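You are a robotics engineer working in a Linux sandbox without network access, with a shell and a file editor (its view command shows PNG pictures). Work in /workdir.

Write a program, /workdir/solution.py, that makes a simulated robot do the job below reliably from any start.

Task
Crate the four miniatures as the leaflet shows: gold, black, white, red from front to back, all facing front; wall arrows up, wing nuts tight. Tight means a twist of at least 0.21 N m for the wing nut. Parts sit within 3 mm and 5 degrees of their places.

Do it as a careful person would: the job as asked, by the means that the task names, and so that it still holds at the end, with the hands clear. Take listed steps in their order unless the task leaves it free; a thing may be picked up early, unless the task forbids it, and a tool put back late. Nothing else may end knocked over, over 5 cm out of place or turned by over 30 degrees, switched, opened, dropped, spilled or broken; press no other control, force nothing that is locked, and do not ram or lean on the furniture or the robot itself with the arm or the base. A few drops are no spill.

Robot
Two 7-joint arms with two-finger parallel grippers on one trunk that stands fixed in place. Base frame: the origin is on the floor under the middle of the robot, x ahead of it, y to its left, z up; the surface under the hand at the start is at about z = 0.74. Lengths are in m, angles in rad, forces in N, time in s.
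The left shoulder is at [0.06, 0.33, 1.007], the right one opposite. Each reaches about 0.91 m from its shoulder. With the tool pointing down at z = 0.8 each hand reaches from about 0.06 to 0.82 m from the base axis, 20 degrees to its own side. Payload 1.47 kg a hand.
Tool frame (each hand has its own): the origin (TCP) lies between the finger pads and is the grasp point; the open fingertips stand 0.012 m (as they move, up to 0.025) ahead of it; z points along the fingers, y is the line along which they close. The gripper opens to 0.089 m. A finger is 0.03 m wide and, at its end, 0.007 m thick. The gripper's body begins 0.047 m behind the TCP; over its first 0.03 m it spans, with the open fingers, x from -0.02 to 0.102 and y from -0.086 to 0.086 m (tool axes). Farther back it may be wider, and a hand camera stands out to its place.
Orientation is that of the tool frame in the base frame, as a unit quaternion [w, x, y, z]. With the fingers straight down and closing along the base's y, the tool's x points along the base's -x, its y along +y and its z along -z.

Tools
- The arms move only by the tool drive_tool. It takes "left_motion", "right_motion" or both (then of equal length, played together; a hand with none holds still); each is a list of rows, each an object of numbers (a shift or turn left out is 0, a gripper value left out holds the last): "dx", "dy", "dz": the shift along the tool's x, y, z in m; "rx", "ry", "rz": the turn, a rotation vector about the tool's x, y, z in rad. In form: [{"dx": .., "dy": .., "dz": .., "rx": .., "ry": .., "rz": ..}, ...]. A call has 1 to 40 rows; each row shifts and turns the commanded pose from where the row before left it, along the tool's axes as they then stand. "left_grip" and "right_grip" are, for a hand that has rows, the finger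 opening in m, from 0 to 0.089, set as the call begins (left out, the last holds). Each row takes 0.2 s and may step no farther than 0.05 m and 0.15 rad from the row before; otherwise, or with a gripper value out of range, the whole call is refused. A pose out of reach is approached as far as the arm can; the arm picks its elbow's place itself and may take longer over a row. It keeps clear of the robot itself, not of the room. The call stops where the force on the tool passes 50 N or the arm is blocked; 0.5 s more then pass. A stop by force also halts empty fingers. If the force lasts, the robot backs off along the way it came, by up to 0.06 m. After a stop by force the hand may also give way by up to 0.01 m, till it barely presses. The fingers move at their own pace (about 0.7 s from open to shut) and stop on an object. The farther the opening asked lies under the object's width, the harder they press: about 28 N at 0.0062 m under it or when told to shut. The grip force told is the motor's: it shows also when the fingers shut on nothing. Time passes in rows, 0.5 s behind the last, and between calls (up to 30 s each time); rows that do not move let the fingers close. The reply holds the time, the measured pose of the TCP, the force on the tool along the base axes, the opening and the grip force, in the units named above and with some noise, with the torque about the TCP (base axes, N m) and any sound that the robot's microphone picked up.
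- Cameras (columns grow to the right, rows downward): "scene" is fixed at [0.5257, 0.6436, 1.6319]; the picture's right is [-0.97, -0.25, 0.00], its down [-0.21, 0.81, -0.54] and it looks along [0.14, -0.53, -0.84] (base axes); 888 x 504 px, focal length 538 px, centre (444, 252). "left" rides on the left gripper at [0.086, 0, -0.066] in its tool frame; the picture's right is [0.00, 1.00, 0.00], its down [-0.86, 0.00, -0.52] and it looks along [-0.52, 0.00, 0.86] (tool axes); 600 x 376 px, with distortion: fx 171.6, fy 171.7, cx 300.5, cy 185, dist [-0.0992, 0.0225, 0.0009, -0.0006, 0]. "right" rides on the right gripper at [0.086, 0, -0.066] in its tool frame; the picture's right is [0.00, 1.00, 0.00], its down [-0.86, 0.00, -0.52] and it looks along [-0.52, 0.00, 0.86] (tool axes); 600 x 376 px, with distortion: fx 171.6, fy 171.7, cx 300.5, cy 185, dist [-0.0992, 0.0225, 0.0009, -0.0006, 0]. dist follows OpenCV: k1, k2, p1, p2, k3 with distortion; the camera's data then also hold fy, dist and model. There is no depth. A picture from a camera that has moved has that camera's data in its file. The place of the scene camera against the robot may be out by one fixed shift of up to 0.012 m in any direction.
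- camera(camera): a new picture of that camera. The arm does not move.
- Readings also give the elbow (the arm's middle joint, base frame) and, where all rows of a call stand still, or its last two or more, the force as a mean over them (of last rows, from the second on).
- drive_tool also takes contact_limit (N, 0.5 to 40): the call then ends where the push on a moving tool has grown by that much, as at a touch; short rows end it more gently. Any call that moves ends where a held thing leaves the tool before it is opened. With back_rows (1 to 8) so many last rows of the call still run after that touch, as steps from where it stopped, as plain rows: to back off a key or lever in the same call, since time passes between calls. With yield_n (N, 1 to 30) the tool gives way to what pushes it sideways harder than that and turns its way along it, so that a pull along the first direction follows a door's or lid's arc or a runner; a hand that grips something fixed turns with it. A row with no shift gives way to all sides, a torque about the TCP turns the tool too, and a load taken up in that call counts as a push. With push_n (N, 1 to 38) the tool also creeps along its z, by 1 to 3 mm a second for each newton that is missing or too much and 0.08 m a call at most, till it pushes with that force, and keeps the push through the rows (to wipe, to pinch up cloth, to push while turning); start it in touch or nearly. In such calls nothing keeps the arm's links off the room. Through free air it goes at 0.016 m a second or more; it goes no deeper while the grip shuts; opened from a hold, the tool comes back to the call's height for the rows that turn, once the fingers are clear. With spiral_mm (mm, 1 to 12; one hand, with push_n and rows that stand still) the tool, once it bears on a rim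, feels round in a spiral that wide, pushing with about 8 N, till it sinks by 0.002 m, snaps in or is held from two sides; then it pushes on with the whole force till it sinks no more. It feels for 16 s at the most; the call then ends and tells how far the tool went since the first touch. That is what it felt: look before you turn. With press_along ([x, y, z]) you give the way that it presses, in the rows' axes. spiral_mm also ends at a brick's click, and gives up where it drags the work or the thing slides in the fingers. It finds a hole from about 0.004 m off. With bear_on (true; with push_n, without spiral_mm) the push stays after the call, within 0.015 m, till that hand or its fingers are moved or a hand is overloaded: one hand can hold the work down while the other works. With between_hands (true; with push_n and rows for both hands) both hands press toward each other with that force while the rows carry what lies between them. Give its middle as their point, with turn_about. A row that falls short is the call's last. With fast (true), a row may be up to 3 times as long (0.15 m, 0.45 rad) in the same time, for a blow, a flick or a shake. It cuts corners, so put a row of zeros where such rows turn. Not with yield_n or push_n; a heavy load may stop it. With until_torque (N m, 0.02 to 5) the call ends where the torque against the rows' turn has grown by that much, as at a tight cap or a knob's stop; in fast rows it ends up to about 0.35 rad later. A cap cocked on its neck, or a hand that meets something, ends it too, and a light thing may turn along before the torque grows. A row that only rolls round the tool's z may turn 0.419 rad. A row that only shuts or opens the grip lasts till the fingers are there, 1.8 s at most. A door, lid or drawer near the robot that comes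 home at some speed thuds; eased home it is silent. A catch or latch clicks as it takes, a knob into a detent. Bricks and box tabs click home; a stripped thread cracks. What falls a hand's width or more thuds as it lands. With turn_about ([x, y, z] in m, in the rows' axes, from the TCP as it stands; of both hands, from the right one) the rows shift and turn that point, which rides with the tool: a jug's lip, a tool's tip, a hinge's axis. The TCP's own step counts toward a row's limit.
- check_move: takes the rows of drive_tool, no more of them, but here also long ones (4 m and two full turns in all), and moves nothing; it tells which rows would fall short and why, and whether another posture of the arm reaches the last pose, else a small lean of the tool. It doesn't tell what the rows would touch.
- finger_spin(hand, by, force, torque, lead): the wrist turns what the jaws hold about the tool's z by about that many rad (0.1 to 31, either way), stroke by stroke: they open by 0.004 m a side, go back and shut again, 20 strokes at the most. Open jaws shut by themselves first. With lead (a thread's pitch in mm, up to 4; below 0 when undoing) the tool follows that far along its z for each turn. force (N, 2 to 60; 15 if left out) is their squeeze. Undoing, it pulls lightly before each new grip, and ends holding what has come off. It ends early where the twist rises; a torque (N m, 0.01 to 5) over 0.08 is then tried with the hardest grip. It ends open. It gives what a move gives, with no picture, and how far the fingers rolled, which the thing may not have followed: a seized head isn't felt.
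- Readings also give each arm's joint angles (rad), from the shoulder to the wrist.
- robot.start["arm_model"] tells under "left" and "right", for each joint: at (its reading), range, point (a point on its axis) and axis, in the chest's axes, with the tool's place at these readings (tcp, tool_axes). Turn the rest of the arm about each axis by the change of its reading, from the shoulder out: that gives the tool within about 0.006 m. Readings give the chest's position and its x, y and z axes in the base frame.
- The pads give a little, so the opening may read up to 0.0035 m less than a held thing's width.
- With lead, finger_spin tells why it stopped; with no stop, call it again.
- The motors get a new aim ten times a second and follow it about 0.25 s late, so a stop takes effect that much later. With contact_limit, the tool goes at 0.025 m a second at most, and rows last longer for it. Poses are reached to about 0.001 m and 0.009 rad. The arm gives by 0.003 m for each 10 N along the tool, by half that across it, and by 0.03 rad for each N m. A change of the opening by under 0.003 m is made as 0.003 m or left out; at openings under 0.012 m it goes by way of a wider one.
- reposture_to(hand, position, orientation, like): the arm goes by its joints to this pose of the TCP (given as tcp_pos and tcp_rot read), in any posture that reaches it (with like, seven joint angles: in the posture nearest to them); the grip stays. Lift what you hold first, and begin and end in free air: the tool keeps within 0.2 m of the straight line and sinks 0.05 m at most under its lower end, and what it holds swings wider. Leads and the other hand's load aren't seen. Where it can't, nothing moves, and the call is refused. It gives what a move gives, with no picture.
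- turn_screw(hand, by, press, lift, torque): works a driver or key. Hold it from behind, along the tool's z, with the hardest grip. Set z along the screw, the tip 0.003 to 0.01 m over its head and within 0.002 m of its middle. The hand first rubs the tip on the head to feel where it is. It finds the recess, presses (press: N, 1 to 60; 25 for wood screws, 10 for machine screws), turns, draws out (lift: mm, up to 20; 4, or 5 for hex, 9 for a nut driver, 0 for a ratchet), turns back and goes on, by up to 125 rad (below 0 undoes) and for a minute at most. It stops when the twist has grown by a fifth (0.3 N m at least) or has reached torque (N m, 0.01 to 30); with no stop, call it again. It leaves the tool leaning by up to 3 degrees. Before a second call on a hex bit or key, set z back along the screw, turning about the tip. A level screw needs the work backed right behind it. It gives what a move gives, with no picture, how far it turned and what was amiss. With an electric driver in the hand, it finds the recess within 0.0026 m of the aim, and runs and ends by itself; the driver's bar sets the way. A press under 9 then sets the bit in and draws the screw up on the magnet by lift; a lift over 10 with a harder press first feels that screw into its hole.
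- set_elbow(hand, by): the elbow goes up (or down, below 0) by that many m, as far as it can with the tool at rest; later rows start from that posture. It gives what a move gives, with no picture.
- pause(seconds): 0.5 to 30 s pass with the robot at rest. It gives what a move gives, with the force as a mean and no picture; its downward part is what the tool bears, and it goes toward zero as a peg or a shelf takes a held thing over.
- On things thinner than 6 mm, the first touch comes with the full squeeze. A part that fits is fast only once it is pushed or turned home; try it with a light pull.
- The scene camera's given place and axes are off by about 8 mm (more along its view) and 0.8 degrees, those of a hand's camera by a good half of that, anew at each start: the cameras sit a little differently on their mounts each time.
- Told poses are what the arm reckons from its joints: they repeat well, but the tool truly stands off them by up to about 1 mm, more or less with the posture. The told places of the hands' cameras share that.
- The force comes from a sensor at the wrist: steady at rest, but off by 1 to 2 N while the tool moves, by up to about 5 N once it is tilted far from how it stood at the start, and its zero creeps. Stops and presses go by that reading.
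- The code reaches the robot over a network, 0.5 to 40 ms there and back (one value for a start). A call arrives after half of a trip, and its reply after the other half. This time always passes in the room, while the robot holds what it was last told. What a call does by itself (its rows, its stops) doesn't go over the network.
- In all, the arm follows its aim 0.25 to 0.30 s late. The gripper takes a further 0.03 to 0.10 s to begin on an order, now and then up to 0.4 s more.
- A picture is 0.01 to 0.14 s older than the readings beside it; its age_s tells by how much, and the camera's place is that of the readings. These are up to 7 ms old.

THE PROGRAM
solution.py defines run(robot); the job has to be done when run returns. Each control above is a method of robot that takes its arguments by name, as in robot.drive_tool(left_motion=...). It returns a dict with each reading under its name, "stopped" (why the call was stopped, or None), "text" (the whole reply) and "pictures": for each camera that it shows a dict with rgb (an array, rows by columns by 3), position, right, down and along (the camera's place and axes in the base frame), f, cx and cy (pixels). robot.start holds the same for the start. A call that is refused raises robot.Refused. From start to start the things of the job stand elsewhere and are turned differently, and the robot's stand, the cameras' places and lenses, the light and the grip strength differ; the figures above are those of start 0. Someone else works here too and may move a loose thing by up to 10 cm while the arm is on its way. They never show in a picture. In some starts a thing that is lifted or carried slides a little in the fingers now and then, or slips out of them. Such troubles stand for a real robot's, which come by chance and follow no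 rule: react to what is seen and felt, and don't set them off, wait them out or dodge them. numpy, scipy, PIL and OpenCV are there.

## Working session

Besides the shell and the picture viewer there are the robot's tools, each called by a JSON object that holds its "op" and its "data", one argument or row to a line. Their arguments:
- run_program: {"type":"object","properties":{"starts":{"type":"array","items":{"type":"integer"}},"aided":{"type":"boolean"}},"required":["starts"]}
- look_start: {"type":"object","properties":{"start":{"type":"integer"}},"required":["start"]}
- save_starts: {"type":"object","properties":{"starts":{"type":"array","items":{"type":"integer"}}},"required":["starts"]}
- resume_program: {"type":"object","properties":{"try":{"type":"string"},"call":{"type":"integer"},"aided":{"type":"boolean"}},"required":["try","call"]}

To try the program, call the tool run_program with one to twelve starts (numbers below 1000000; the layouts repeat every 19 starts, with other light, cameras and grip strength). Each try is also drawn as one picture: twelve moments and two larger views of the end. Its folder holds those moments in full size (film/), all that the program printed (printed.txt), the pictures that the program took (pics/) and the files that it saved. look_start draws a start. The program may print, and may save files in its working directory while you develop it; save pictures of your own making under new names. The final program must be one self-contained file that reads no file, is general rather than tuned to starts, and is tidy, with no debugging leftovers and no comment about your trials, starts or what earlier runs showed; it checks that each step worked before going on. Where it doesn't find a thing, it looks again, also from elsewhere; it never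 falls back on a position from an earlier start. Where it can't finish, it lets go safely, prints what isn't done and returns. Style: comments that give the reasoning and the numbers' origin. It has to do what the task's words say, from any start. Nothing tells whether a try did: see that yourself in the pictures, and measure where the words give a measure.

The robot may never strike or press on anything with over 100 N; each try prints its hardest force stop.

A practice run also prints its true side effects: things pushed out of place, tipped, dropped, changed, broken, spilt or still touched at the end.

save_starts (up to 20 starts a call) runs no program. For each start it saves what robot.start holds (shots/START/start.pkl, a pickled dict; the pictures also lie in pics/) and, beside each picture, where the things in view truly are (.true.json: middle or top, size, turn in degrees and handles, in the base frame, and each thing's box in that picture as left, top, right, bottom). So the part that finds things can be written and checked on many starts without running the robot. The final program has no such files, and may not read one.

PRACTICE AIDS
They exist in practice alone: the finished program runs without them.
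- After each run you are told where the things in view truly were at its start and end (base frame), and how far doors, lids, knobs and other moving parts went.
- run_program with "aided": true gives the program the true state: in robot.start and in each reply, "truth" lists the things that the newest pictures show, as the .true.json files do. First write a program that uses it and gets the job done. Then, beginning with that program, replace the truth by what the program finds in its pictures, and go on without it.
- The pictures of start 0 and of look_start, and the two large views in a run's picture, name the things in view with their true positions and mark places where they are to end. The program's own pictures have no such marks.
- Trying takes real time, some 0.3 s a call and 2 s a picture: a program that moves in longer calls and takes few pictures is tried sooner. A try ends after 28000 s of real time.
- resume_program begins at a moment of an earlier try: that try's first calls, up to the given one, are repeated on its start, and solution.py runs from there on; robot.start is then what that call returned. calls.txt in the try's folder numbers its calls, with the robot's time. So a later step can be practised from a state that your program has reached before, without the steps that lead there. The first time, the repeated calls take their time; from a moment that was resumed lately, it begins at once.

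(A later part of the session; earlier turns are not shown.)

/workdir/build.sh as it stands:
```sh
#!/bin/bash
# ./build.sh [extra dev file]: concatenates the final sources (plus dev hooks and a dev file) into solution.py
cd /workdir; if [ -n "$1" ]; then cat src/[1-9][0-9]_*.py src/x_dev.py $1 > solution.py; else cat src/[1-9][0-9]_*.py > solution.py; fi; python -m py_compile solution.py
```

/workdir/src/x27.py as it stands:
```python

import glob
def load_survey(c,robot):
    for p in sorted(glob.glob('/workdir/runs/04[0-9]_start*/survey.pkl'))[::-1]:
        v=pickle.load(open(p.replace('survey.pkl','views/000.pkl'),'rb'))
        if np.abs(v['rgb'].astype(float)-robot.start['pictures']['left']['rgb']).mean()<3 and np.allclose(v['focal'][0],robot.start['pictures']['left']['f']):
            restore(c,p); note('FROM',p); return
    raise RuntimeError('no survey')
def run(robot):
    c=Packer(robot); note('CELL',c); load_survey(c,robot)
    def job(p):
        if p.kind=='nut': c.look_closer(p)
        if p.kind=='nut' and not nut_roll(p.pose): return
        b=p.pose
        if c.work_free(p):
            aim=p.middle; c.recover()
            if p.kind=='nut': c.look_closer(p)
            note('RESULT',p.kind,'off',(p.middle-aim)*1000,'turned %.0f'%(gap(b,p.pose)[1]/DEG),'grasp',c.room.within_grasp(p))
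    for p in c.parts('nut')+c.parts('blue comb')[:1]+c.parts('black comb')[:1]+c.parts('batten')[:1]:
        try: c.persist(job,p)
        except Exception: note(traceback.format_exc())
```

```bash
cd /workdir && mkdir -p bak && cp -r src bak/src_041 && cat src/80_handle.py
```

```text
# ------------------------------------------------------------------ handling parts

# How far a fit may move a part in its seat, and one in the fingers (in the tool's axes).
SEATED = (0.002, 0.002, 0.002, 0.02, 0.02, 0.02)
GRIPPED = np.array((0.003, 0.0002, 0.003, 0.003, 0.04, 0.003))
# Aims (mm) for a part that catches on the rim of its seat; the errors of sight stay under 1.5 mm.
FEELS = [(0, 0), (0, 0)] + [(r * np.cos(a), r * np.sin(a)) for r in (0.8, 1.5) for a in np.arange(6) * 2.4 + r]


def gripping(arm, part):
    """Whether the shut jaws stand as wide as the part."""
    hold = part.move.hold
    return max(hold.width - hold.give, EMPTY) < arm.opening < hold.width + 0.002


def between_pads(pose, hold):
    """A part's pose on the tool as the pads allow it: centred and in line with them, but slid and swung at will."""
    return nudge(as_six(pose @ hold.pose) * (1, 0, 1, 0, 1, 0)) @ inverse(hold.pose)


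class Handler(Cell):
    """Takes parts up and sets them down."""

    def watch(self, worker, way, point):
        """Brings the idle arm to look on from the side: a hand's own camera sees a flat part
        only edge on, and can't tell how it has swung or slid between the pads."""
        lowest = worker.linkage.solve(way.poses[0], way.angles)
        theirs = np.vstack([worker.hull(angles) for angles in (worker.angles, lowest) if angles is not None])
        for angles in itertools.islice(self.room.watch_postures(worker.other, point, theirs), 4):
            if self.swing(worker.other, angles):
                break
        note('   watch', not worker.other.parked, worker.other.pose[:3, 3] - point)

    def observe(self, arm):
        """The working hand's picture, and the other's if it is looking on."""
        views = [arm.look()]
        if not arm.other.parked:
            views.append(arm.other.look())
            views[1].watched, views[1].mount = views[0], copy.copy(views[1].mount)
        return views

    def measure(self, part, views):
        """Measures the crate, and against it a part that is held or packed.  False if the part isn't seen there."""
        self.follow_crate(views, part)
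        before, slack, guesses = part.pose, np.array(SEATED), [part.pose]
        if part.hand:
            # It may have slid down by some mm, and swung.  A nut is too small to be measured better than it was gripped.
            slack = (GRIPPED.reshape(2, 3) @ np.abs(before[:3, :3])).ravel()
            slack *= (0.2, 1, 1, 1, 0.3, 1) if part.kind == "nut" else 1
            guesses = [turn(y=swung * DEG) @ between_pads(shift(*-slid * MM * views[0].tool[2, :3]) @ before, part.move.hold)
                       for slid, swung in ((0, 0), (4, 0), (8, 0), (4, 6), (4, -6), (12, 0))[:2 if part.kind == "nut" else 6]]
        best, pose = 0.0, before
        for part.pose in guesses:
            reaches = (8, 5, 3, 2) if part.hand and part.kind != "nut" else (4, 2)
            (support, count), = fit(views, [part], {part: slack}, self.things, reaches)
            if support > best + 0.03:
                best, pose = support, part.pose
            if best > 0.65:
                break
        seen = best > 0.45 and count > 30
        part.pose = pose if seen else before
        if seen:
            free = {self.crate: np.multiply(NUDGED, 0.5), part: slack / 2, **{v.mount: ASKEW for v in views if v.watched}}
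            fit(views, [t for t in self.shell() if t is not part] + [part], free, self.things, (2, 2))
        part.seat = None if part.hand else inverse(self.crate.pose) @ part.pose
        note('   ', part.kind, '%.2f %d' % (best, count), as_six(part.pose @ part.move.hold.pose if part.hand else part.seat) * 1000)
        self.arrange()
        return seen

    def check_hold(self, arm):
        if not gripping(arm, arm.held):
            raise Trouble(f"the {arm.held.kind} has twisted in the fingers")

    def creep(self, arm, *goals):
        """Moves where nothing should be touched, slowly enough to stop softly if something is."""
        if not arm.move(*goals, step=5 * MM, contact_limit=8):
            raise Trouble(f"the {arm.hand} hand was stopped on its way down")

    def descend(self, arm, way, height):
        """Comes down a way until this high over its end."""
        self.go(arm, way.angles)
        arm.exit = way.poses
        self.creep(arm, *[pose for pose in way.poses[::-1] if pose[2, 3] > way.poses[0][2, 3] + height - MM])

    def touch_mat(self):
        """Sight leaves the board's height open by 3 mm, too much for a nut.  One touch with shut fingers,
        on a spot where a nut could stand, settles it.  Returns how much higher it lies than was seen."""
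        arm, probe = self.right, Thing("nut", np.eye(4))
        way = next(filter(None, (self.room.way_to(arm, probe, spot, holds("nut")[0]) for spot in self.free_spots(probe, 0.012))), None)
        if way is None:
            raise Trouble("no spot on the mat is free")
        arm.grip(0)
        self.descend(arm, way, 0)
        rest = arm.read("contact_force")[2]
        for _ in range(18):
            arm.move(shift(z=-MM) @ arm.aim)
            if arm.read("contact_force")[2] > rest + 2:
                rise = arm.pose[2, 3] - tip_reach(0) - self.board.pose[2, 3]
                note('TOUCH rise %.2f z %.2f' % (rise * 1000, (rise + self.board.pose[2, 3]) * 1000), arm.read("contact_force")[2] - rest, arm.opening)
                arm.retreat()
                return rise
        raise Trouble("the mat is not where it was seen")

    def confirm(self, part, view):
        """Measures a part anew where it lies.  False if it isn't there: true fits find 0.42 to 0.9 of its edges, false ones under 0.3."""
        if part.seat is not None:
            self.measure(part, [view])
            return True
        if part.stray:      # it has just been measured from five sides
            return True
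        before, small, tries = part.pose, part.kind == "nut", []
        for part.pose in rockings(before) if small else [before]:
            tries += [(*fit([view], [part], {part: slack_at_rest(part)}, self.things, (4, 3, 2) if small else (8, 5, 3, 2))[0], part.pose)]
        support, count, part.pose = max(tries, key=lambda t: t[0])
        note('   confirm', '%.2f %d' % (support, count), as_six(inverse(before) @ part.pose) * 1000, 'views', view.n)
        seen = support > 0.35 and count >= 20
        part.pose = part.pose if seen else before
        if small:
            bed(part, self.ground(part.middle)[0])
        return seen or count < 20

    def reach_round(self, arm, part, move):
        """Brings the open fingers round a part, from 40 mm away.  False if something stops them."""
        back, stages = move.source.back, move.hold.stages
        tool = part.pose @ (stages[0][0] if stages else move.hold.pose)
        # A part that leans would drop when the upper finger pushes it, so the lower one meets it first.
        tool = tool @ shift(y=MM * np.sign(tool[2, 1]) * (abs(tool[2, 1]) > 0.15 and not stages))
        # A lying nut's wings may touch the ground, so the fingers feel for that and stay just over it, also as they shut.
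        lying, grows = part.kind == "nut" and abs(part.pose[2, 2]) < 0.7, tip_reach(0.018) - tip_reach(arm.opening)
        if arm.move(shift(*0.04 * back) @ tool, shift(*6 * MM * back) @ tool, step=5 * MM, contact_limit=6):
            if lying:       # pushed aside by the first finger, it would swivel out of the grip
                tool = arm.centre(shift(z=6 * MM) @ tool) @ tool
            arm.move(shift(z=-(2.5 * MM + grows) * lying) @ tool, step=MM, contact_limit=4)
            if lying:
                note('   ground', (arm.pose[:3, 3] - tool[:3, 3]) * 1000, arm.read('contact_force'))
                arm.move(shift(z=MM + grows) @ arm.aim)
        note('   down', as_six(inverse(tool) @ arm.pose) * 1000, arm.read('contact_force'), arm.reply['stopped'], 'q3 %.2f' % arm.angles[2])
        if (arm.pose - tool)[:3, 3] @ back > 3 * MM:
            return False
        for pose, opening in stages[1:]:
            arrived = arm.move(part.pose @ pose, step=3 * MM, contact_limit=12)
            note('   scoop', arrived, arm.read('contact_force'), arm.opening)
            if not arrived:
                return False
            if move.hold.width < opening < arm.opening - 5 * MM:
                arm.grip(opening)
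        return True

    def come_over(self, arm, part, way):
        """Comes down to 60 mm over a part, for a last look in case someone has moved it."""
        arm.retreat()
        arm.grip(way.opening)
        self.descend(arm, way, 0.06)
        if not self.confirm(part, arm.look()):
            raise missing(part)

    def grasp(self, part, move):
        """Shuts the fingers on a part."""
        arm, way, part.move = move.arm, move.source, move
        self.come_over(arm, part, way)
        if self.reach_round(arm, part, move):
            arm.grip(0)
            note('   shut %.1f' % (arm.opening * 1000), arm.read('contact_force'), arm.read('gripper_force'))
            if gripping(arm, part):
                return
            arm.grip(way.opening)
        self.room.failures.append(way.poses[0])
        arm.move(shift(*0.03 * way.back) @ arm.aim, step=5 * MM)
        raise missing(part)

    def pick(self, part, move):
        """Takes a part up into free air."""
        arm, lift = move.arm, move.lift
        self.grasp(part, move)
        # Whatever leans on it will have moved.
        for other in self.others(part):
            other.lost |= other.stray and self.room.clearance([(other.shape, other.pose)], self.others(part) + self.room.fixtures) < 0.01
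        part.refuge = (move.goal, move.target) if part.stray else (part.pose, move.source)
        upright = part.pose[2, 2] > 0.7
        part.pose = inverse(move.hold.pose) if move.hold.stages else between_pads(inverse(arm.pose) @ part.pose, move.hold)
        arm.held, arm.exit, part.hand, part.seat, part.stray = part, lift.poses, arm.hand, None, False
        if "comb" in part.kind and upright:
            part.shape = comb_shape(part.kind, round(arm.opening / MM + 0.5))
        arm.move(shift(*0.025 * lift.back) @ arm.aim, step=6 * MM)
        note('   lifted', arm.read('contact_force'), arm.opening)
        arm.retreat()
        self.check_hold(arm)

    def stand_up(self, nut):
        """Measures a loose nut, and tips it onto its base if it is lying and there is room for that."""
        if nut.vague:
            self.look_closer(nut)
        sweep = nut_roll(nut.pose) and self.room.sweep(nut, nut.pose)
        if sweep:
            arm = sweep.arm
            self.come_over(arm, nut, sweep.way)
            first, *others = [nut.pose @ pose for pose in sweep.poses]
            self.creep(arm, shift(z=0.01) @ first)
            extra = arm.centre(shift(z=6 * MM) @ first)
            arm.move(*[extra @ tool for tool in [first] + others], step=2 * MM, contact_limit=4)
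            note('TIP', nut_roll(nut.pose), arm.hand, nut.middle * 1000, arm.read('contact_force'), arm.reply['stopped'])
            arm.move(shift(z=0.02) @ arm.aim, step=5 * MM)
            nut.pose = nut.pose @ sweep.upright
            self.look_closer(nut)
        return bool(sweep)

    def shove(self, part, slide, by):
        """Pushes a part along.  It may turn on the way, so it has to be sought."""
        arm, tool, end = slide.arm, slide.way.poses[0], slide.end.poses[0]
        before = part.middle
        self.come_over(arm, part, slide.way)
        extra = shift(*(part.middle - before)[:2])
        self.creep(arm, shift(z=0.03) @ extra @ tool)
        if arm.move(extra @ tool, step=3 * MM, contact_limit=4):
            arm.move(extra @ end, step=4 * MM, contact_limit=6)
        note('   slid', (arm.pose - tool)[:3, 3] * 1000, arm.read('contact_force'), arm.reply['stopped'])
        arm.move(shift(*-3 * MM * unit(by)) @ arm.aim, shift(*-3 * MM * unit(by) + (0, 0, 0.03)) @ arm.aim, step=5 * MM)
        arm.exit, part.pose, part.lost = slide.end.poses, shift(*by) @ part.pose, True
        arm.retreat()

    def release(self, arm, opening):
        arm.let_go()
        arm.grip(opening)
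        note('   open', arm.read('contact_force'))
        if abs(arm.aim[2, 1]) > 0.5:        # a tipped part lies on the lower finger, which is drawn out from under it
            arm.move(arm.aim @ shift(z=-0.03), step=4 * MM)
        arm.move(shift(z=0.02) @ arm.aim, step=5 * MM)

    def lower(self, arm, tool, entry, beyond=4 * MM):
        """Lowers the tool by feel to a pose and a little beyond.  Returns how far above the pose it ended.
        A stop takes effect 0.25 s late, so the rows are short wherever a touch is likely."""
        rest = arm.read("contact_force")
        legs = [(entry - 4 * MM, MM), (3 * MM, 4 * MM)] if entry > 0.01 else []
        legs, eased = legs + [(-beyond, MM)], 0
        while legs and eased < 6:
            height, step = legs[0]
            if arm.move(shift(z=height) @ tool, step=step, contact_limit=4):
                legs.pop(0)
                continue
            aside = (arm.read("contact_force") - rest) * (1, 1, 0)
            note('   stop', (arm.pose[:3, 3] - tool[:3, 3]) * 1000, arm.read('contact_force') - rest)
            if np.linalg.norm(aside) < 1.5:
                break
            # It binds in its guides: give way to that, at the arm's 0.15 mm for each newton and a little more.
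            tool, eased = shift(*0.25 * MM * aside) @ tool, eased + 1
        note('   lowered', (arm.pose[:3, 3] - tool[:3, 3]) * 1000, arm.read('contact_force') - rest, 'q3 %.2f' % arm.angles[2])
        return arm.pose[2, 3] - tool[2, 3]

    def set_down(self, arm, goal, way):
        """Sets the held part down by feel: a plate in a rack, any other on the mat."""
        part = arm.held
        if part.kind in RACK_DEPTH:
            entry = RACK_DEPTH[part.kind] * MM
            if not self.insert(arm, way, lambda: goal, entry, entry - 5 * MM):
                self.lower(arm, goal @ inverse(part.pose), entry)
        else:
            self.descend(arm, way, 0.04)
            tool = goal @ inverse(part.pose)
            if arm.move(shift(z=6 * MM) @ tool, step=4 * MM, contact_limit=4):
                self.lower(arm, tool, 0)
        self.release(arm, way.opening)
        # A plate may have toppled, and a part that was let go on its edge has rolled.
        part.vague, part.lost = part.kind == "nut", part.kind in RACK_DEPTH or np.abs(goal[2, :3]).max() < 0.99
        arm.retreat()

    def allowance(self, kind, seat):
        """The seat, moved as the parts under it have settled within their play."""
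        if kind == "miniature":
            (y0, x0), (y1, x1) = sorted(tuple(t.seat[1::-1, 3]) for t in self.parts("black comb", True))
            return shift((x0 + x1) / 2) @ seat @ turn(z=-(x1 - x0) / (y1 - y0))
        if kind == "blue comb":
            tops = [apply(t.seat, [(-seat[1, 3], 0, FRAME_HEIGHT * MM)])[0, 0] for t in self.parts("miniature", True)]
            return shift(np.mean(tops)) @ seat
        return seat

    def insert(self, arm, way, place, entry, enough):
        """Brings the held part down between its guides, which begin at the height entry.  place() gives its goal,
        which moves as the crate is measured.  True once it has come within enough of that."""
        part = arm.held
        self.go(arm, way.angles)
        self.check_hold(arm)
        self.watch(arm, way, place()[:3, 3] + (0, 0, entry))
        self.measure(part, self.observe(arm))
        arm.exit = way.poses
        for feel in FEELS[:3 if part.kind == "nut" else None]:
            def aim():
                return shift(*np.array(feel) * MM) @ place() @ inverse(part.pose)

            above = [pose for pose in way.poses[::-1] if arm.aim[2, 3] > pose[2, 3] > aim()[2, 3] + entry + 0.03]
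            self.creep(arm, *above, shift(z=entry + 10 * MM) @ aim())
            self.check_hold(arm)
            self.measure(part, self.observe(arm))
            tool = arm.centre(shift(z=entry + 3 * MM) @ aim()) @ aim()
            # A wall is let go in its grooves, with nothing under it to feel for.
            height = self.lower(arm, tool, entry, 0 if entry > 0.1 else 4 * MM)
            if part.kind == "nut" and height > enough:
                # The robot's own search is quicker, and by now the crate is too heavy to be dragged along by it.
                before = arm.pose
                arm.drive([arm.aim] * 2, push_n=4, spiral_mm=4)
                height = arm.pose[2, 3] - tool[2, 3]
                note('   spiralled', (arm.pose - before)[:3, 3] * 1000, height * 1000, arm.read('contact_force'))
            self.check_hold(arm)
            if height < enough:
                note('   feel', feel)
                return True
            arm.move(shift(z=tool[2, 3] + entry + 8 * MM - arm.aim[2, 3]) @ arm.aim, step=8 * MM)
        return False

    def leave(self, part, move):
        """Lets go of a part in its seat and measures how it sits.  False if it isn't seen there."""
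        self.release(move.arm, move.target.opening)
        move.arm.retreat()
        part.seat = inverse(self.crate.pose) @ shift(z=-LET_GO[part.kind] * MM) @ part.pose
        self.arrange()
        return self.measure(part, self.observe(move.arm))

    def drag(self, part, goal):
        """Slides the crate over the mat to a pose, held by one of its own parts."""
        move = self.room.best_move(part, part.pose, [goal @ part.seat])
        if not move:
            raise Trouble("the crate can't be slid")
        arm = move.arm
        self.grasp(part, move)
        start, slide = arm.pose, goal @ inverse(self.crate.pose)
        # Pushed at the lid's height it would tip, so once shut it is carried just clear of the mat.
        # It weighs 12 N, for which the arm gives by 4 mm.
        arm.move(shift(z=9 * MM * (part.kind == "lid")) @ arm.aim, step=2 * MM)
        note('   raised', (arm.pose - start)[:3, 3] * 1000, arm.read('contact_force'), arm.read('moment'))
        arm.move(flat(*slide[:2, 3], 0, yaw_of(slide)) @ arm.aim, step=4 * MM, contact_limit=25)
        note('   dragged', as_six(slide) * 1000, (arm.pose[:3, 3] - start[:3, 3]) * 1000, arm.read('contact_force'), arm.read('moment'), arm.opening, arm.reply['stopped'])
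        arm.move(shift(z=start[2, 3] - arm.aim[2, 3] - MM) @ arm.aim, step=MM)
        note('   set', (arm.pose - start)[:3, 3] * 1000, arm.read('contact_force'), arm.read('moment'))
        self.arrange([self.crate], [arm.pose @ inverse(start) @ self.crate.pose])
        arm.grip(move.target.opening)
        arm.exit = move.target.poses
        arm.retreat()
        self.follow_crate([arm.look()])


# ------------------------------------------------------------------ screwing a nut down

# Open by 19 mm, the fingers make a fork that clears the nut's body by 3 mm a side and meets the wings
# after 0.55 rad.  The fingertips go in at 4 mm over the batten, and back over the wings at 29 mm.
FORK, PLAY, FORK_LOW, FORK_HIGH = 0.019, 0.55, 4.0, 29.0
# A stroke runs this far to each side of the middle of the wrist's range, which leaves 1.1 rad for tightening.
STROKE = (np.pi + PLAY) / 2
# Torques in N m: a nut runs at 0.03; the task asks 0.21, and the reading is good to about 0.03.
SNUG, TIGHT = 0.1, 0.3


class Fastener(Handler):
    def spanner(self, arm, nut, height, roll):
        """The upright tool over a nut's stud; at roll 0 the wrist is in the middle of its range."""
        stud = apply(self.crate.pose, nut.seat[:3, 3])
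        x, y, _ = stud - arm.linkage.shoulder
        return pointing_down(stud + (0, 0, height * MM + tip_reach(FORK)), np.arctan2(y, x) - roll)

    def roll_of(self, arm, nut, pose):
        return wrap(yaw_of(self.spanner(arm, nut, 0, 0)) - yaw_of(pose))

    def start_thread(self, arm, nut, seat):
        """A third of a turn under a light push (1 mm of the arm's give is 3 N) makes the thread take."""
        # The nut has found the stud better than the camera could, once the arm has given way to any push from the side.
        if np.linalg.norm(arm.read("contact_force")[:2]) > 3:
            arm.move(shift(*0.15 * MM * arm.read("contact_force")[:2]) @ arm.aim)
        found = apply(arm.pose, nut.pose[:3, 3]) - apply(self.crate.pose, seat[:3, 3])
        self.arrange([self.crate], [shift(*found[:2]) @ self.crate.pose])
        nut.seat = shift(*seat[:3, 3])
        self.go(arm.other, arm.other.park)
        arm.move(shift(z=-MM) @ arm.aim)
        arm.roll(min(2.1, 2.8 - self.roll_of(arm, nut, arm.aim)), 0.2, until_torque=2 * SNUG)
        note('   started', arm.pose[:3, 3] * 1000, arm.read('contact_force'), arm.read('moment'), arm.opening, arm.reply['stopped'])
        self.release(arm, FORK)
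        self.mark_wings(nut, arm.aim)

    def mark_wings(self, nut, pose):
        nut.seat = flat(*nut.seat[:3, 3], yaw_of(inverse(self.crate.pose) @ pose))
        self.arrange()

    def engage(self, arm, nut):
        """Winds the wrist back over the wings and lowers the fork round them.  Returns the roll."""
        for error in (0, 0.5, -0.5, 1.0, -1.0, 1.5):
            roll = (self.roll_of(arm, nut, nut.pose) + error + 2.4) % np.pi - 2.4
            now = self.roll_of(arm, nut, arm.aim)
            arm.move(self.spanner(arm, nut, FORK_HIGH, now))
            arm.roll(roll - now)
            if abs(arm.angles[2]) > 0.5:
                # The elbow has drifted.  The swing that sets it upright dips by about 12 mm on its way.
                high = self.spanner(arm, nut, FORK_HIGH + 30, roll)
                angles = arm.linkage.solve(high)
                note('   elbow', arm.angles, angles)
                if angles is not None and arm.move(high):
                    arm.swing(angles)
                arm.move(self.spanner(arm, nut, FORK_HIGH, roll))
            if arm.move(self.spanner(arm, nut, FORK_LOW, roll), step=5 * MM, contact_limit=4):
                return roll
            note('   fork blocked', arm.pose[:3, 3] * 1000 - nut.pose[:3, 3] * 1000, arm.read('contact_force'), error)
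        arm.retreat()
        raise Trouble("the fingers don't go round the nut")

    def screw_down(self, nut):
        """Half a turn a stroke till the nut is snug, which takes six turns; then it is tightened."""
        arm = nut.move.arm
        if np.linalg.norm(arm.pose[:3, 3] - nut.middle) > 0.04:
            arm.grip(FORK)
            self.descend(arm, nut.move.target, 0.06)
            self.follow_crate([arm.look()])
        while nut.turns < 10:
            roll = self.engage(arm, nut)
            idle = arm.read("moment")[2]
            ran = arm.roll(STROKE - roll, until_torque=SNUG)
            end = self.roll_of(arm, nut, arm.aim)
            nut.turns += max(end - PLAY - roll, 0.1) / (2 * np.pi)
            self.mark_wings(nut, arm.aim @ turn(z=-PLAY))
            note('   stroke %.2f' % nut.turns, 'roll %.2f %.2f' % (roll, end), arm.pose[:3, 3] * 1000, arm.read('contact_force'), arm.read('moment'), arm.opening, 'q3 %.2f' % arm.angles[2], ran)
            if not ran and self.tighten(arm, nut, idle):
                note('   TIGHT after %.2f turns' % nut.turns)
                nut.tight = True
                arm.retreat()
                return
        raise Trouble("the nut doesn't take on its thread")

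    def tighten(self, arm, nut, idle):
        """Open jaws would be prised apart, so they shut on the nut's body, and the wings come to bear on the pads.
        The torque is read at rest after each small step; it rises by 5 N m a rad at the most."""
        arm.roll(-0.3)
        arm.grip(0)
        torque, steps = 0.0, 0
        while torque < TIGHT and self.roll_of(arm, nut, arm.aim) < 2.85 and steps < 30:
            arm.roll(np.clip((TIGHT + 0.04 - torque) / 5, 0.015, 0.06))
            torque, steps = arm.read("moment")[2] - idle, steps + 1
        note('   torque %.2f' % torque, 'idle', idle, 'steps', steps, 'roll %.3f' % self.roll_of(arm, nut, arm.pose), arm.read('contact_force'), arm.opening)
        # Across the shut pads the wings stand 0.3 rad behind.
        self.mark_wings(nut, arm.aim @ turn(z=-0.3))
        arm.roll(-0.1)
        arm.grip(FORK)
        arm.roll(-0.2)
        return torque >= TIGHT
```

```bash
cd /workdir && cat src/x_dev.py && ./build.sh src/x27.py && echo ok
```

```text
# ---- dev only
import pickle,time,os,traceback
np.set_printoptions(precision=2,suppress=True,linewidth=200)
_T0=time.process_time(); _CELL=[None]; VIEWS=[]
def note(*a):
    if a[0]=='CELL': _CELL[0]=a[1]; return
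    if a[0]=='SAVE': save(_CELL[0],a[1])
    c=_CELL[0]; t=max(x.reply['time'] for x in c.arms) if c else 0
    with open('log.txt','a') as f: print('%6.1f cpu%5.1f'%(t,time.process_time()-_T0),*a,file=f)
_view=Arm.view
def _v(self,picture):
    v=_view(self,picture); v.n=len(VIEWS); c=_CELL[0]
    e=dict(tag='',h=self.hand,rgb=v.rgb.astype(np.uint8),tool=v.tool,focal=v.focal,centre=v.centre,lens=v.lens,opening=self.opening,time=self.reply['time'])
    VIEWS.append(e); os.makedirs('views',exist_ok=True); pickle.dump(e,open('views/%03d.pkl'%v.n,'wb')); return v
Arm.view=_v
def state(c): return dict(things=[dict(kind=t.kind,pose=t.pose,hand=t.hand,colour=t.colour,seat=t.seat,vague=t.vague,stray=t.stray,lost=t.lost,tight=t.tight,step=None if t.step is None else [k for k,x in enumerate(LEAFLET) if x is t.step][0]) for t in c.things],mounts={a.hand:(a.mount.pose,a.mount.colour) for a in c.arms},edges=c.edges,offsets={a.hand:a.offset for a in c.arms},n=len(VIEWS))
def save(c,name): pickle.dump(state(c),open(name+'.pkl','wb'))
def restore(c,path):
    s=pickle.load(open(path,'rb')); c.things[:]=[]
    for d in s['things']:
        t=Thing(d['kind'],d['pose']); t.hand,t.colour,t.seat=d['hand'],d['colour'],d['seat']; t.vague=d.get('vague',t.vague); t.stray,t.lost,t.tight=[d.get(k,False) for k in('stray','lost','tight')]; t.step=None if t.seat is None else min((x for x in LEAFLET if x.kind==t.kind),key=lambda x:np.linalg.norm((x.seat-t.seat)[:3,3])); c.things.append(t)
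    c.board,c.crate=[[t for t in c.things if t.kind==k][0] for k in('board','crate')]
    c.edges=s['edges']; c.room.furnish(c.board,*c.edges)
    for a in c.arms:
        a.mount.pose,a.mount.colour=s['mounts'][a.hand]; a.offset=s['offsets'][a.hand]; a.aim=a.pose
        a.held=next((t for t in c.things if t.hand==a.hand),None)

_arrive=Arm.arrive
def _a(self,reply,goal):
    if reply['stopped'] and np.linalg.norm(reply[self.hand+'_contact_force'])>-1 and ('50 N' in reply['stopped'] or 'blocked' in reply['stopped']):
        note('HARD',self.hand,reply['stopped'][:150],reply[self.hand+'_tcp_pos'],[f.name for f in traceback.extract_stack()[-6:-1]])
    return _arrive(self,reply,goal)
Arm.arrive=_a
ok
```

{"op": "run_program", "data": {
  "starts": [121,117,118],
  "aided": true
}}

```text
start 121: the program ran to its end; ended at 336 s after 176 calls; force stops 0; side effects: none; picture: runs/042_start121/film.png
truly, at the start (base frame, m): gold framed miniature middle [0.617, 0.22, 0.794], turned -90.0 degrees; crate wall middle [0.697, 0.385, 0.805], turned -90.0 degrees; black framed miniature middle [0.457, 0.22, 0.794], turned -90.0 degrees; crate wall middle [0.617, 0.385, 0.805], turned -90.0 degrees; white framed miniature middle [0.697, 0.22, 0.794], turned -90.0 degrees; crate wall middle [0.537, 0.385, 0.805], turned -90.0 degrees; red framed miniature middle [0.537, 0.22, 0.794], turned -90.0 degrees; crate wall middle [0.457, 0.385, 0.805], turned -90.0 degrees; black foam comb middle [0.492, -0.1, 0.762], turned -90.0 degrees; blue foam comb middle [0.657, -0.1, 0.761], turned -90.0 degrees; lid batten middle [0.499, 0.035, 0.755], turned 0.0 degrees; black foam comb middle [0.492, -0.158, 0.762], turned -90.0 degrees; blue foam comb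 middle [0.657, -0.158, 0.761], turned -90.0 degrees; lid batten middle [0.447, 0.035, 0.755], turned 0.0 degrees; crate lid middle [0.716, -0.33, 0.763], turned 103.0 degrees; wing nut middle [0.583, -0.402, 0.748], turned -106.0 degrees
truly, at the end (base frame, m): gold framed miniature middle [0.617, 0.22, 0.794], turned -90.0 degrees; crate wall middle [0.697, 0.385, 0.805], turned -90.0 degrees; black framed miniature middle [0.457, 0.22, 0.794], turned -90.0 degrees; crate wall middle [0.617, 0.385, 0.805], turned -90.0 degrees; white framed miniature middle [0.697, 0.22, 0.794], turned -90.0 degrees; crate wall middle [0.537, 0.385, 0.805], turned -90.0 degrees; red framed miniature middle [0.537, 0.22, 0.794], turned -90.0 degrees; crate wall middle [0.457, 0.385, 0.805], turned -90.0 degrees; black foam comb middle [0.492, -0.1, 0.762], turned -90.0 degrees; blue foam comb middle [0.626, -0.098, 0.761], turned -92.0 degrees; lid batten middle [0.499, 0.035, 0.755], turned 0.0 degrees; black foam comb middle [0.492, -0.188, 0.762], turned -90.0 degrees; blue foam comb middle [0.657, -0.158, 0.761], turned -90.0 degrees; lid batten middle [0.447, 0.035, 0.755], turned 0.0 degrees; crate lid middle [0.716, -0.33, 0.763], turned 103.0 degrees; wing nut middle [0.57, -0.408, 0.747], turned -141.0 degrees

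start 117: the program ran to its end; ended at 395 s after 206 calls; force stops 0; side effects: none; picture: runs/042_start117/film.png
truly, at the start (base frame, m): gold framed miniature middle [0.467, 0.17, 0.794], turned -90.0 degrees; crate wall middle [0.547, 0.335, 0.805], turned -90.0 degrees; black framed miniature middle [0.307, 0.17, 0.794], turned -90.0 degrees; crate wall middle [0.467, 0.335, 0.805], turned -90.0 degrees; white framed miniature middle [0.547, 0.17, 0.794], turned -90.0 degrees; crate wall middle [0.387, 0.335, 0.805], turned -90.0 degrees; red framed miniature middle [0.387, 0.17, 0.794], turned -90.0 degrees; crate wall middle [0.307, 0.335, 0.805], turned -90.0 degrees; black foam comb middle [0.342, -0.15, 0.762], turned -90.0 degrees; blue foam comb middle [0.507, -0.15, 0.761], turned -90.0 degrees; lid batten middle [0.349, -0.015, 0.755], turned 0.0 degrees; black foam comb middle [0.265, -0.362, 0.762], turned -166.0 degrees; blue foam comb middle [0.507, -0.208, 0.761], turned -90.0 degrees; lid batten middle [0.297, -0.015, 0.755], turned 0.0 degrees; crate lid middle [0.487, -0.345, 0.763], turned -90.0 degrees; wing nut middle [0.431, -0.471, 0.747], turned -83.0 degrees
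truly, at the end (base frame, m): gold framed miniature middle [0.467, 0.17, 0.794], turned -90.0 degrees; crate wall middle [0.547, 0.335, 0.805], turned -90.0 degrees; black framed miniature middle [0.307, 0.17, 0.794], turned -90.0 degrees; crate wall middle [0.467, 0.335, 0.805], turned -90.0 degrees; white framed miniature middle [0.547, 0.17, 0.794], turned -90.0 degrees; crate wall middle [0.387, 0.335, 0.805], turned -90.0 degrees; red framed miniature middle [0.387, 0.17, 0.794], turned -90.0 degrees; crate wall middle [0.307, 0.335, 0.805], turned -90.0 degrees; black foam comb middle [0.343, -0.21, 0.762], turned -90.0 degrees; blue foam comb middle [0.477, -0.149, 0.761], turned -91.0 degrees; lid batten middle [0.349, -0.015, 0.755], turned 0.0 degrees; black foam comb middle [0.265, -0.362, 0.762], turned -166.0 degrees; blue foam comb middle [0.507, -0.208, 0.761], turned -90.0 degrees; lid batten middle [0.298, -0.045, 0.755], turned 1.0 degrees; crate lid middle [0.487, -0.345, 0.763], turned -90.0 degrees; wing nut middle [0.485, -0.525, 0.746], turned -119.0 degrees

start 118: the program ran to its end; ended at 433 s after 217 calls; force stops 0; side effects: none; picture: runs/042_start118/film.png
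truly, at the start (base frame, m): gold framed miniature middle [0.567, 0.27, 0.794], turned -90.0 degrees; crate wall middle [0.647, 0.435, 0.805], turned -90.0 degrees; black framed miniature middle [0.407, 0.27, 0.794], turned -90.0 degrees; crate wall middle [0.567, 0.435, 0.805], turned -90.0 degrees; white framed miniature middle [0.647, 0.27, 0.794], turned -90.0 degrees; crate wall middle [0.487, 0.435, 0.805], turned -90.0 degrees; red framed miniature middle [0.487, 0.27, 0.794], turned -90.0 degrees; crate wall middle [0.407, 0.435, 0.805], turned -90.0 degrees; black foam comb middle [0.442, -0.05, 0.762], turned -90.0 degrees; blue foam comb middle [0.607, -0.05, 0.761], turned -90.0 degrees; lid batten middle [0.449, 0.085, 0.755], turned 0.0 degrees; black foam comb middle [0.375, -0.251, 0.762], turned -27.0 degrees; blue foam comb middle [0.607, -0.108, 0.761], turned -90.0 degrees; lid batten middle [0.397, 0.085, 0.755], turned 0.0 degrees; crate lid middle [0.645, -0.261, 0.763], turned 12.0 degrees; wing nut middle [0.51, -0.165, 0.755], turned -161.0 degrees
truly, at the end (base frame, m): gold framed miniature middle [0.567, 0.27, 0.794], turned -90.0 degrees; crate wall middle [0.647, 0.435, 0.805], turned -90.0 degrees; black framed miniature middle [0.407, 0.27, 0.794], turned -90.0 degrees; crate wall middle [0.567, 0.435, 0.805], turned -90.0 degrees; white framed miniature middle [0.647, 0.27, 0.794], turned -90.0 degrees; crate wall middle [0.487, 0.435, 0.805], turned -90.0 degrees; red framed miniature middle [0.487, 0.27, 0.794], turned -90.0 degrees; crate wall middle [0.407, 0.435, 0.805], turned -90.0 degrees; black foam comb middle [0.442, -0.08, 0.762], turned -90.0 degrees; blue foam comb middle [0.575, -0.048, 0.761], turned -91.0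 degrees; lid batten middle [0.45, 0.121, 0.755], turned -1.0 degrees; black foam comb middle [0.375, -0.251, 0.762], turned -27.0 degrees; blue foam comb middle [0.607, -0.108, 0.761], turned -90.0 degrees; lid batten middle [0.397, 0.085, 0.755], turned 0.0 degrees; crate lid middle [0.645, -0.261, 0.763], turned 12.0 degrees; wing nut middle [0.485, -0.143, 0.755], turned -132.0 degrees
```

```bash
cd /workdir && for r in runs/042_*; do echo $r; grep -E "SLIDE|slid|RESULT|TROUBLE|Trace|Error|HARD" $r/log.txt | cut -c1-190; done
```

```text
runs/042_start117
  16.0 cpu  0.9 SLIDE nut right [ 388.09 -490.07  746.47] [-21.21  21.21   0.  ] [-0.  0. -1.]
  51.2 cpu  1.1    slid [-23.91  25.59   0.27] [-0.1  0.2 -0.3] None
  80.5 cpu  5.2 RESULT nut off [9.07 5.73 0.  ] turned 43 grasp True
  90.7 cpu  6.4 TROUBLE the nut is not where it should be None [0.0889, 0.0]
 115.7 cpu 10.8 SLIDE nut right [ 465.08 -519.62  746.47] [30.  0.  0.] [ 0. -0. -1.]
 133.3 cpu 10.9    slid [36.21 -0.73 -0.17] [ 0.3 -0.1 -0.3] None
 162.5 cpu 15.8 RESULT nut off [-10.49  -4.27   0.  ] turned 53 grasp True
 175.2 cpu 17.2 SLIDE nut right [ 360.64 -389.    755.47] [ 0. 30.  0.] [ 0.  0. -1.]
 189.9 cpu 17.3    slid [ 1.87 35.47  0.22] [ 0.3  0.3 -0.4] None
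 225.0 cpu 23.7 RESULT nut off [1.75 5.41 0.  ] turned 25 grasp True
 239.6 cpu 26.9 SLIDE blue comb right [ 507.12 -150.03  760.67] [-30.     0.01   0.  ] [ 0.  0. -1.]
 266.5 cpu 27.1    slid [-34.3    0.13  -0.4 ] [-0.1  0.5 -0.4] None
 288.0 cpu 39.0 RESULT blue comb off [-1.67  0.22  0.03] turned 1 grasp True
 288.0 cpu 39.7 SLIDE black comb left [ 341.96 -150.12  761.67] [  0.01 -60.     0.  ] [ 0. -0. -1.]
 324.4 cpu 39.8    slid [  0.1  -64.49   0.03] [ 0.   0.2 -0.1] None
 344.1 cpu 49.8 RESULT black comb off [ 0.53 -1.02  0.21] turned 180 grasp True
 344.1 cpu 50.6 SLIDE batten left [297.13 -14.9  754.67] [  0.01 -30.     0.  ] [ 0.42  0.   -0.91]
 375.8 cpu 50.7    slid [ -1.55 -33.94   0.57] [ 0.   0.4 -0.3] None
 395.3 cpu 59.4 RESULT batten off [ 0.96 -0.59  0.15] turned 0 grasp True
runs/042_start118
  15.7 cpu  0.9 SLIDE nut right [ 424.92 -382.98  745.85] [-30.   0.   0.] [-0.  0. -1.]
  46.7 cpu  1.0    slid [-34.09   0.5    0.44] [ 0.2  0.3 -0.1] None
  83.6 cpu  5.9 RESULT nut off [5.97 5.38 0.  ] turned 31 grasp True
  96.2 cpu  7.2 SLIDE nut left [ 509.54 -165.94  754.85] [-21.21  21.21   0.  ] [-0.  0. -1.]
 118.7 cpu  7.3    slid [-24.86  25.68   0.76] [ 0.5 -0.3  0.1] None
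 159.8 cpu 15.5 RESULT nut off [-4.7   0.72  0.  ] turned 28 grasp True
 172.4 cpu 16.4 SLIDE nut right [ 489.62 -365.81  745.85] [30.  0.  0.] [ 0. -0. -1.]
 189.8 cpu 16.6    slid [35.27 -0.07  0.33] [ 0.1  0.3 -0.4] None
 219.9 cpu 23.0 RESULT nut off [-4.24  4.82  0.  ] turned 25 grasp False
 232.4 cpu 24.2 SLIDE nut right [ 454.08 -308.93  754.85] [30.  0.  0.] [ 0. -0. -1.]
 250.2 cpu 24.4    slid [34.98 -0.69  0.18] [ 0.3  0.  -0.6] None
 280.1 cpu 30.1 RESULT nut off [-2.25 13.56  0.  ] turned 58 grasp True
 280.1 cpu 32.2 SLIDE blue comb right [606.48 -50.48 760.05] [-30.  -0.   0.] [-0.  0. -1.]
 308.2 cpu 32.4    slid [-35.04  -0.16   0.85] [ 0.3  0.2 -0.7] None
 328.1 cpu 44.3 RESULT blue comb off [-1.94  1.75 -0.47] turned 1 grasp True
 328.1 cpu 45.0 SLIDE black comb left [441.35 -50.66 761.05] [  0.02 -30.     0.  ] [ 0. -0. -1.]
 363.8 cpu 45.1    slid [ -0.26 -34.42   0.73] [0.3 0.  0.3] None
 383.0 cpu 56.1 RESULT black comb off [ 0.46 -0.22  0.37] turned 0 grasp True
 383.0 cpu 56.6 SLIDE batten left [448.48  84.62 754.05] [-0.01 30.    0.  ] [ 0.  0. -1.]
 416.7 cpu 56.7    slid [-0.43 35.34  0.48] [ 0.3 -0.3  0. ] None
 433.4 cpu 66.7 RESULT batten off [1.47 5.48 0.16] turned 1 grasp True
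runs/042_start121
  16.7 cpu  1.3 SLIDE nut right [ 487.96 -405.24  745.64] [-21.21 -21.21   0.  ] [-0. -0. -1.]
  30.7 cpu  1.4    slid [-9.19 -8.93  2.38] [0.8 1.1 2.7] stopped in row 6 (right hand): the force on the tool changed by as much as was asked; the commanded pose now lies on the row's line,
  54.9 cpu  3.4 RESULT nut off [18.56 15.1   0.  ] turned 3 grasp False
  66.2 cpu  4.4 SLIDE nut right [ 518.03 -258.73  754.64] [30.  0.  0.] [ 0. -0. -1.]
  83.8 cpu  4.5    slid [35.36 -0.62  0.81] [-0.1  0.1  0. ] None
 117.3 cpu 10.8 RESULT nut off [ 2.25 -5.28  0.  ] turned 9 grasp True
 142.4 cpu 13.3 SLIDE nut right [ 583.23 -401.1   745.64] [-21.21 -21.21   0.  ] [-0. -0. -1.]
 155.5 cpu 13.4    slid [-11.92 -12.24   1.28] [-1.4 -1.3  3.6] stopped in row 6 (right hand): the force on the tool changed by as much as was asked; the commanded pose now lies on the row's
 183.9 cpu 17.4 RESULT nut off [ 9.41 15.79  0.  ] turned 34 grasp True
 183.9 cpu 19.2 SLIDE blue comb right [656.67 -99.56 759.84] [-30.     0.03   0.  ] [ 0.  0. -1.]
 210.7 cpu 19.3    slid [-35.06  -0.45  -0.06] [ 0.1  0.3 -0.2] None
 230.3 cpu 29.9 RESULT blue comb off [-1.58  1.5   0.52] turned 2 grasp True
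 230.3 cpu 30.5 SLIDE black comb left [ 491.72 -157.59  760.84] [ -0.05 -30.     0.  ] [-0. -0. -1.]
 264.5 cpu 30.6    slid [ -0.84 -34.24   0.1 ] [-0.9  0.7 -0.2] None
 285.5 cpu 40.7 RESULT black comb off [-0.05 -1.17  0.01] turned 0 grasp True
 285.5 cpu 43.1 SLIDE batten left [446.78  35.79 753.84] [  0.02 -30.     0.  ] [ 0.42  0.   -0.91]
 316.2 cpu 43.2    slid [-0.63 -0.05  0.14] [-0.7  0.4  0.1] stopped in row 13 (left hand): the force on the tool changed by as much as was asked; the commanded pose now lies on the row's li
 336.4 cpu 51.2 RESULT batten off [-0.13 29.84  0.66] turned 0 grasp True
```

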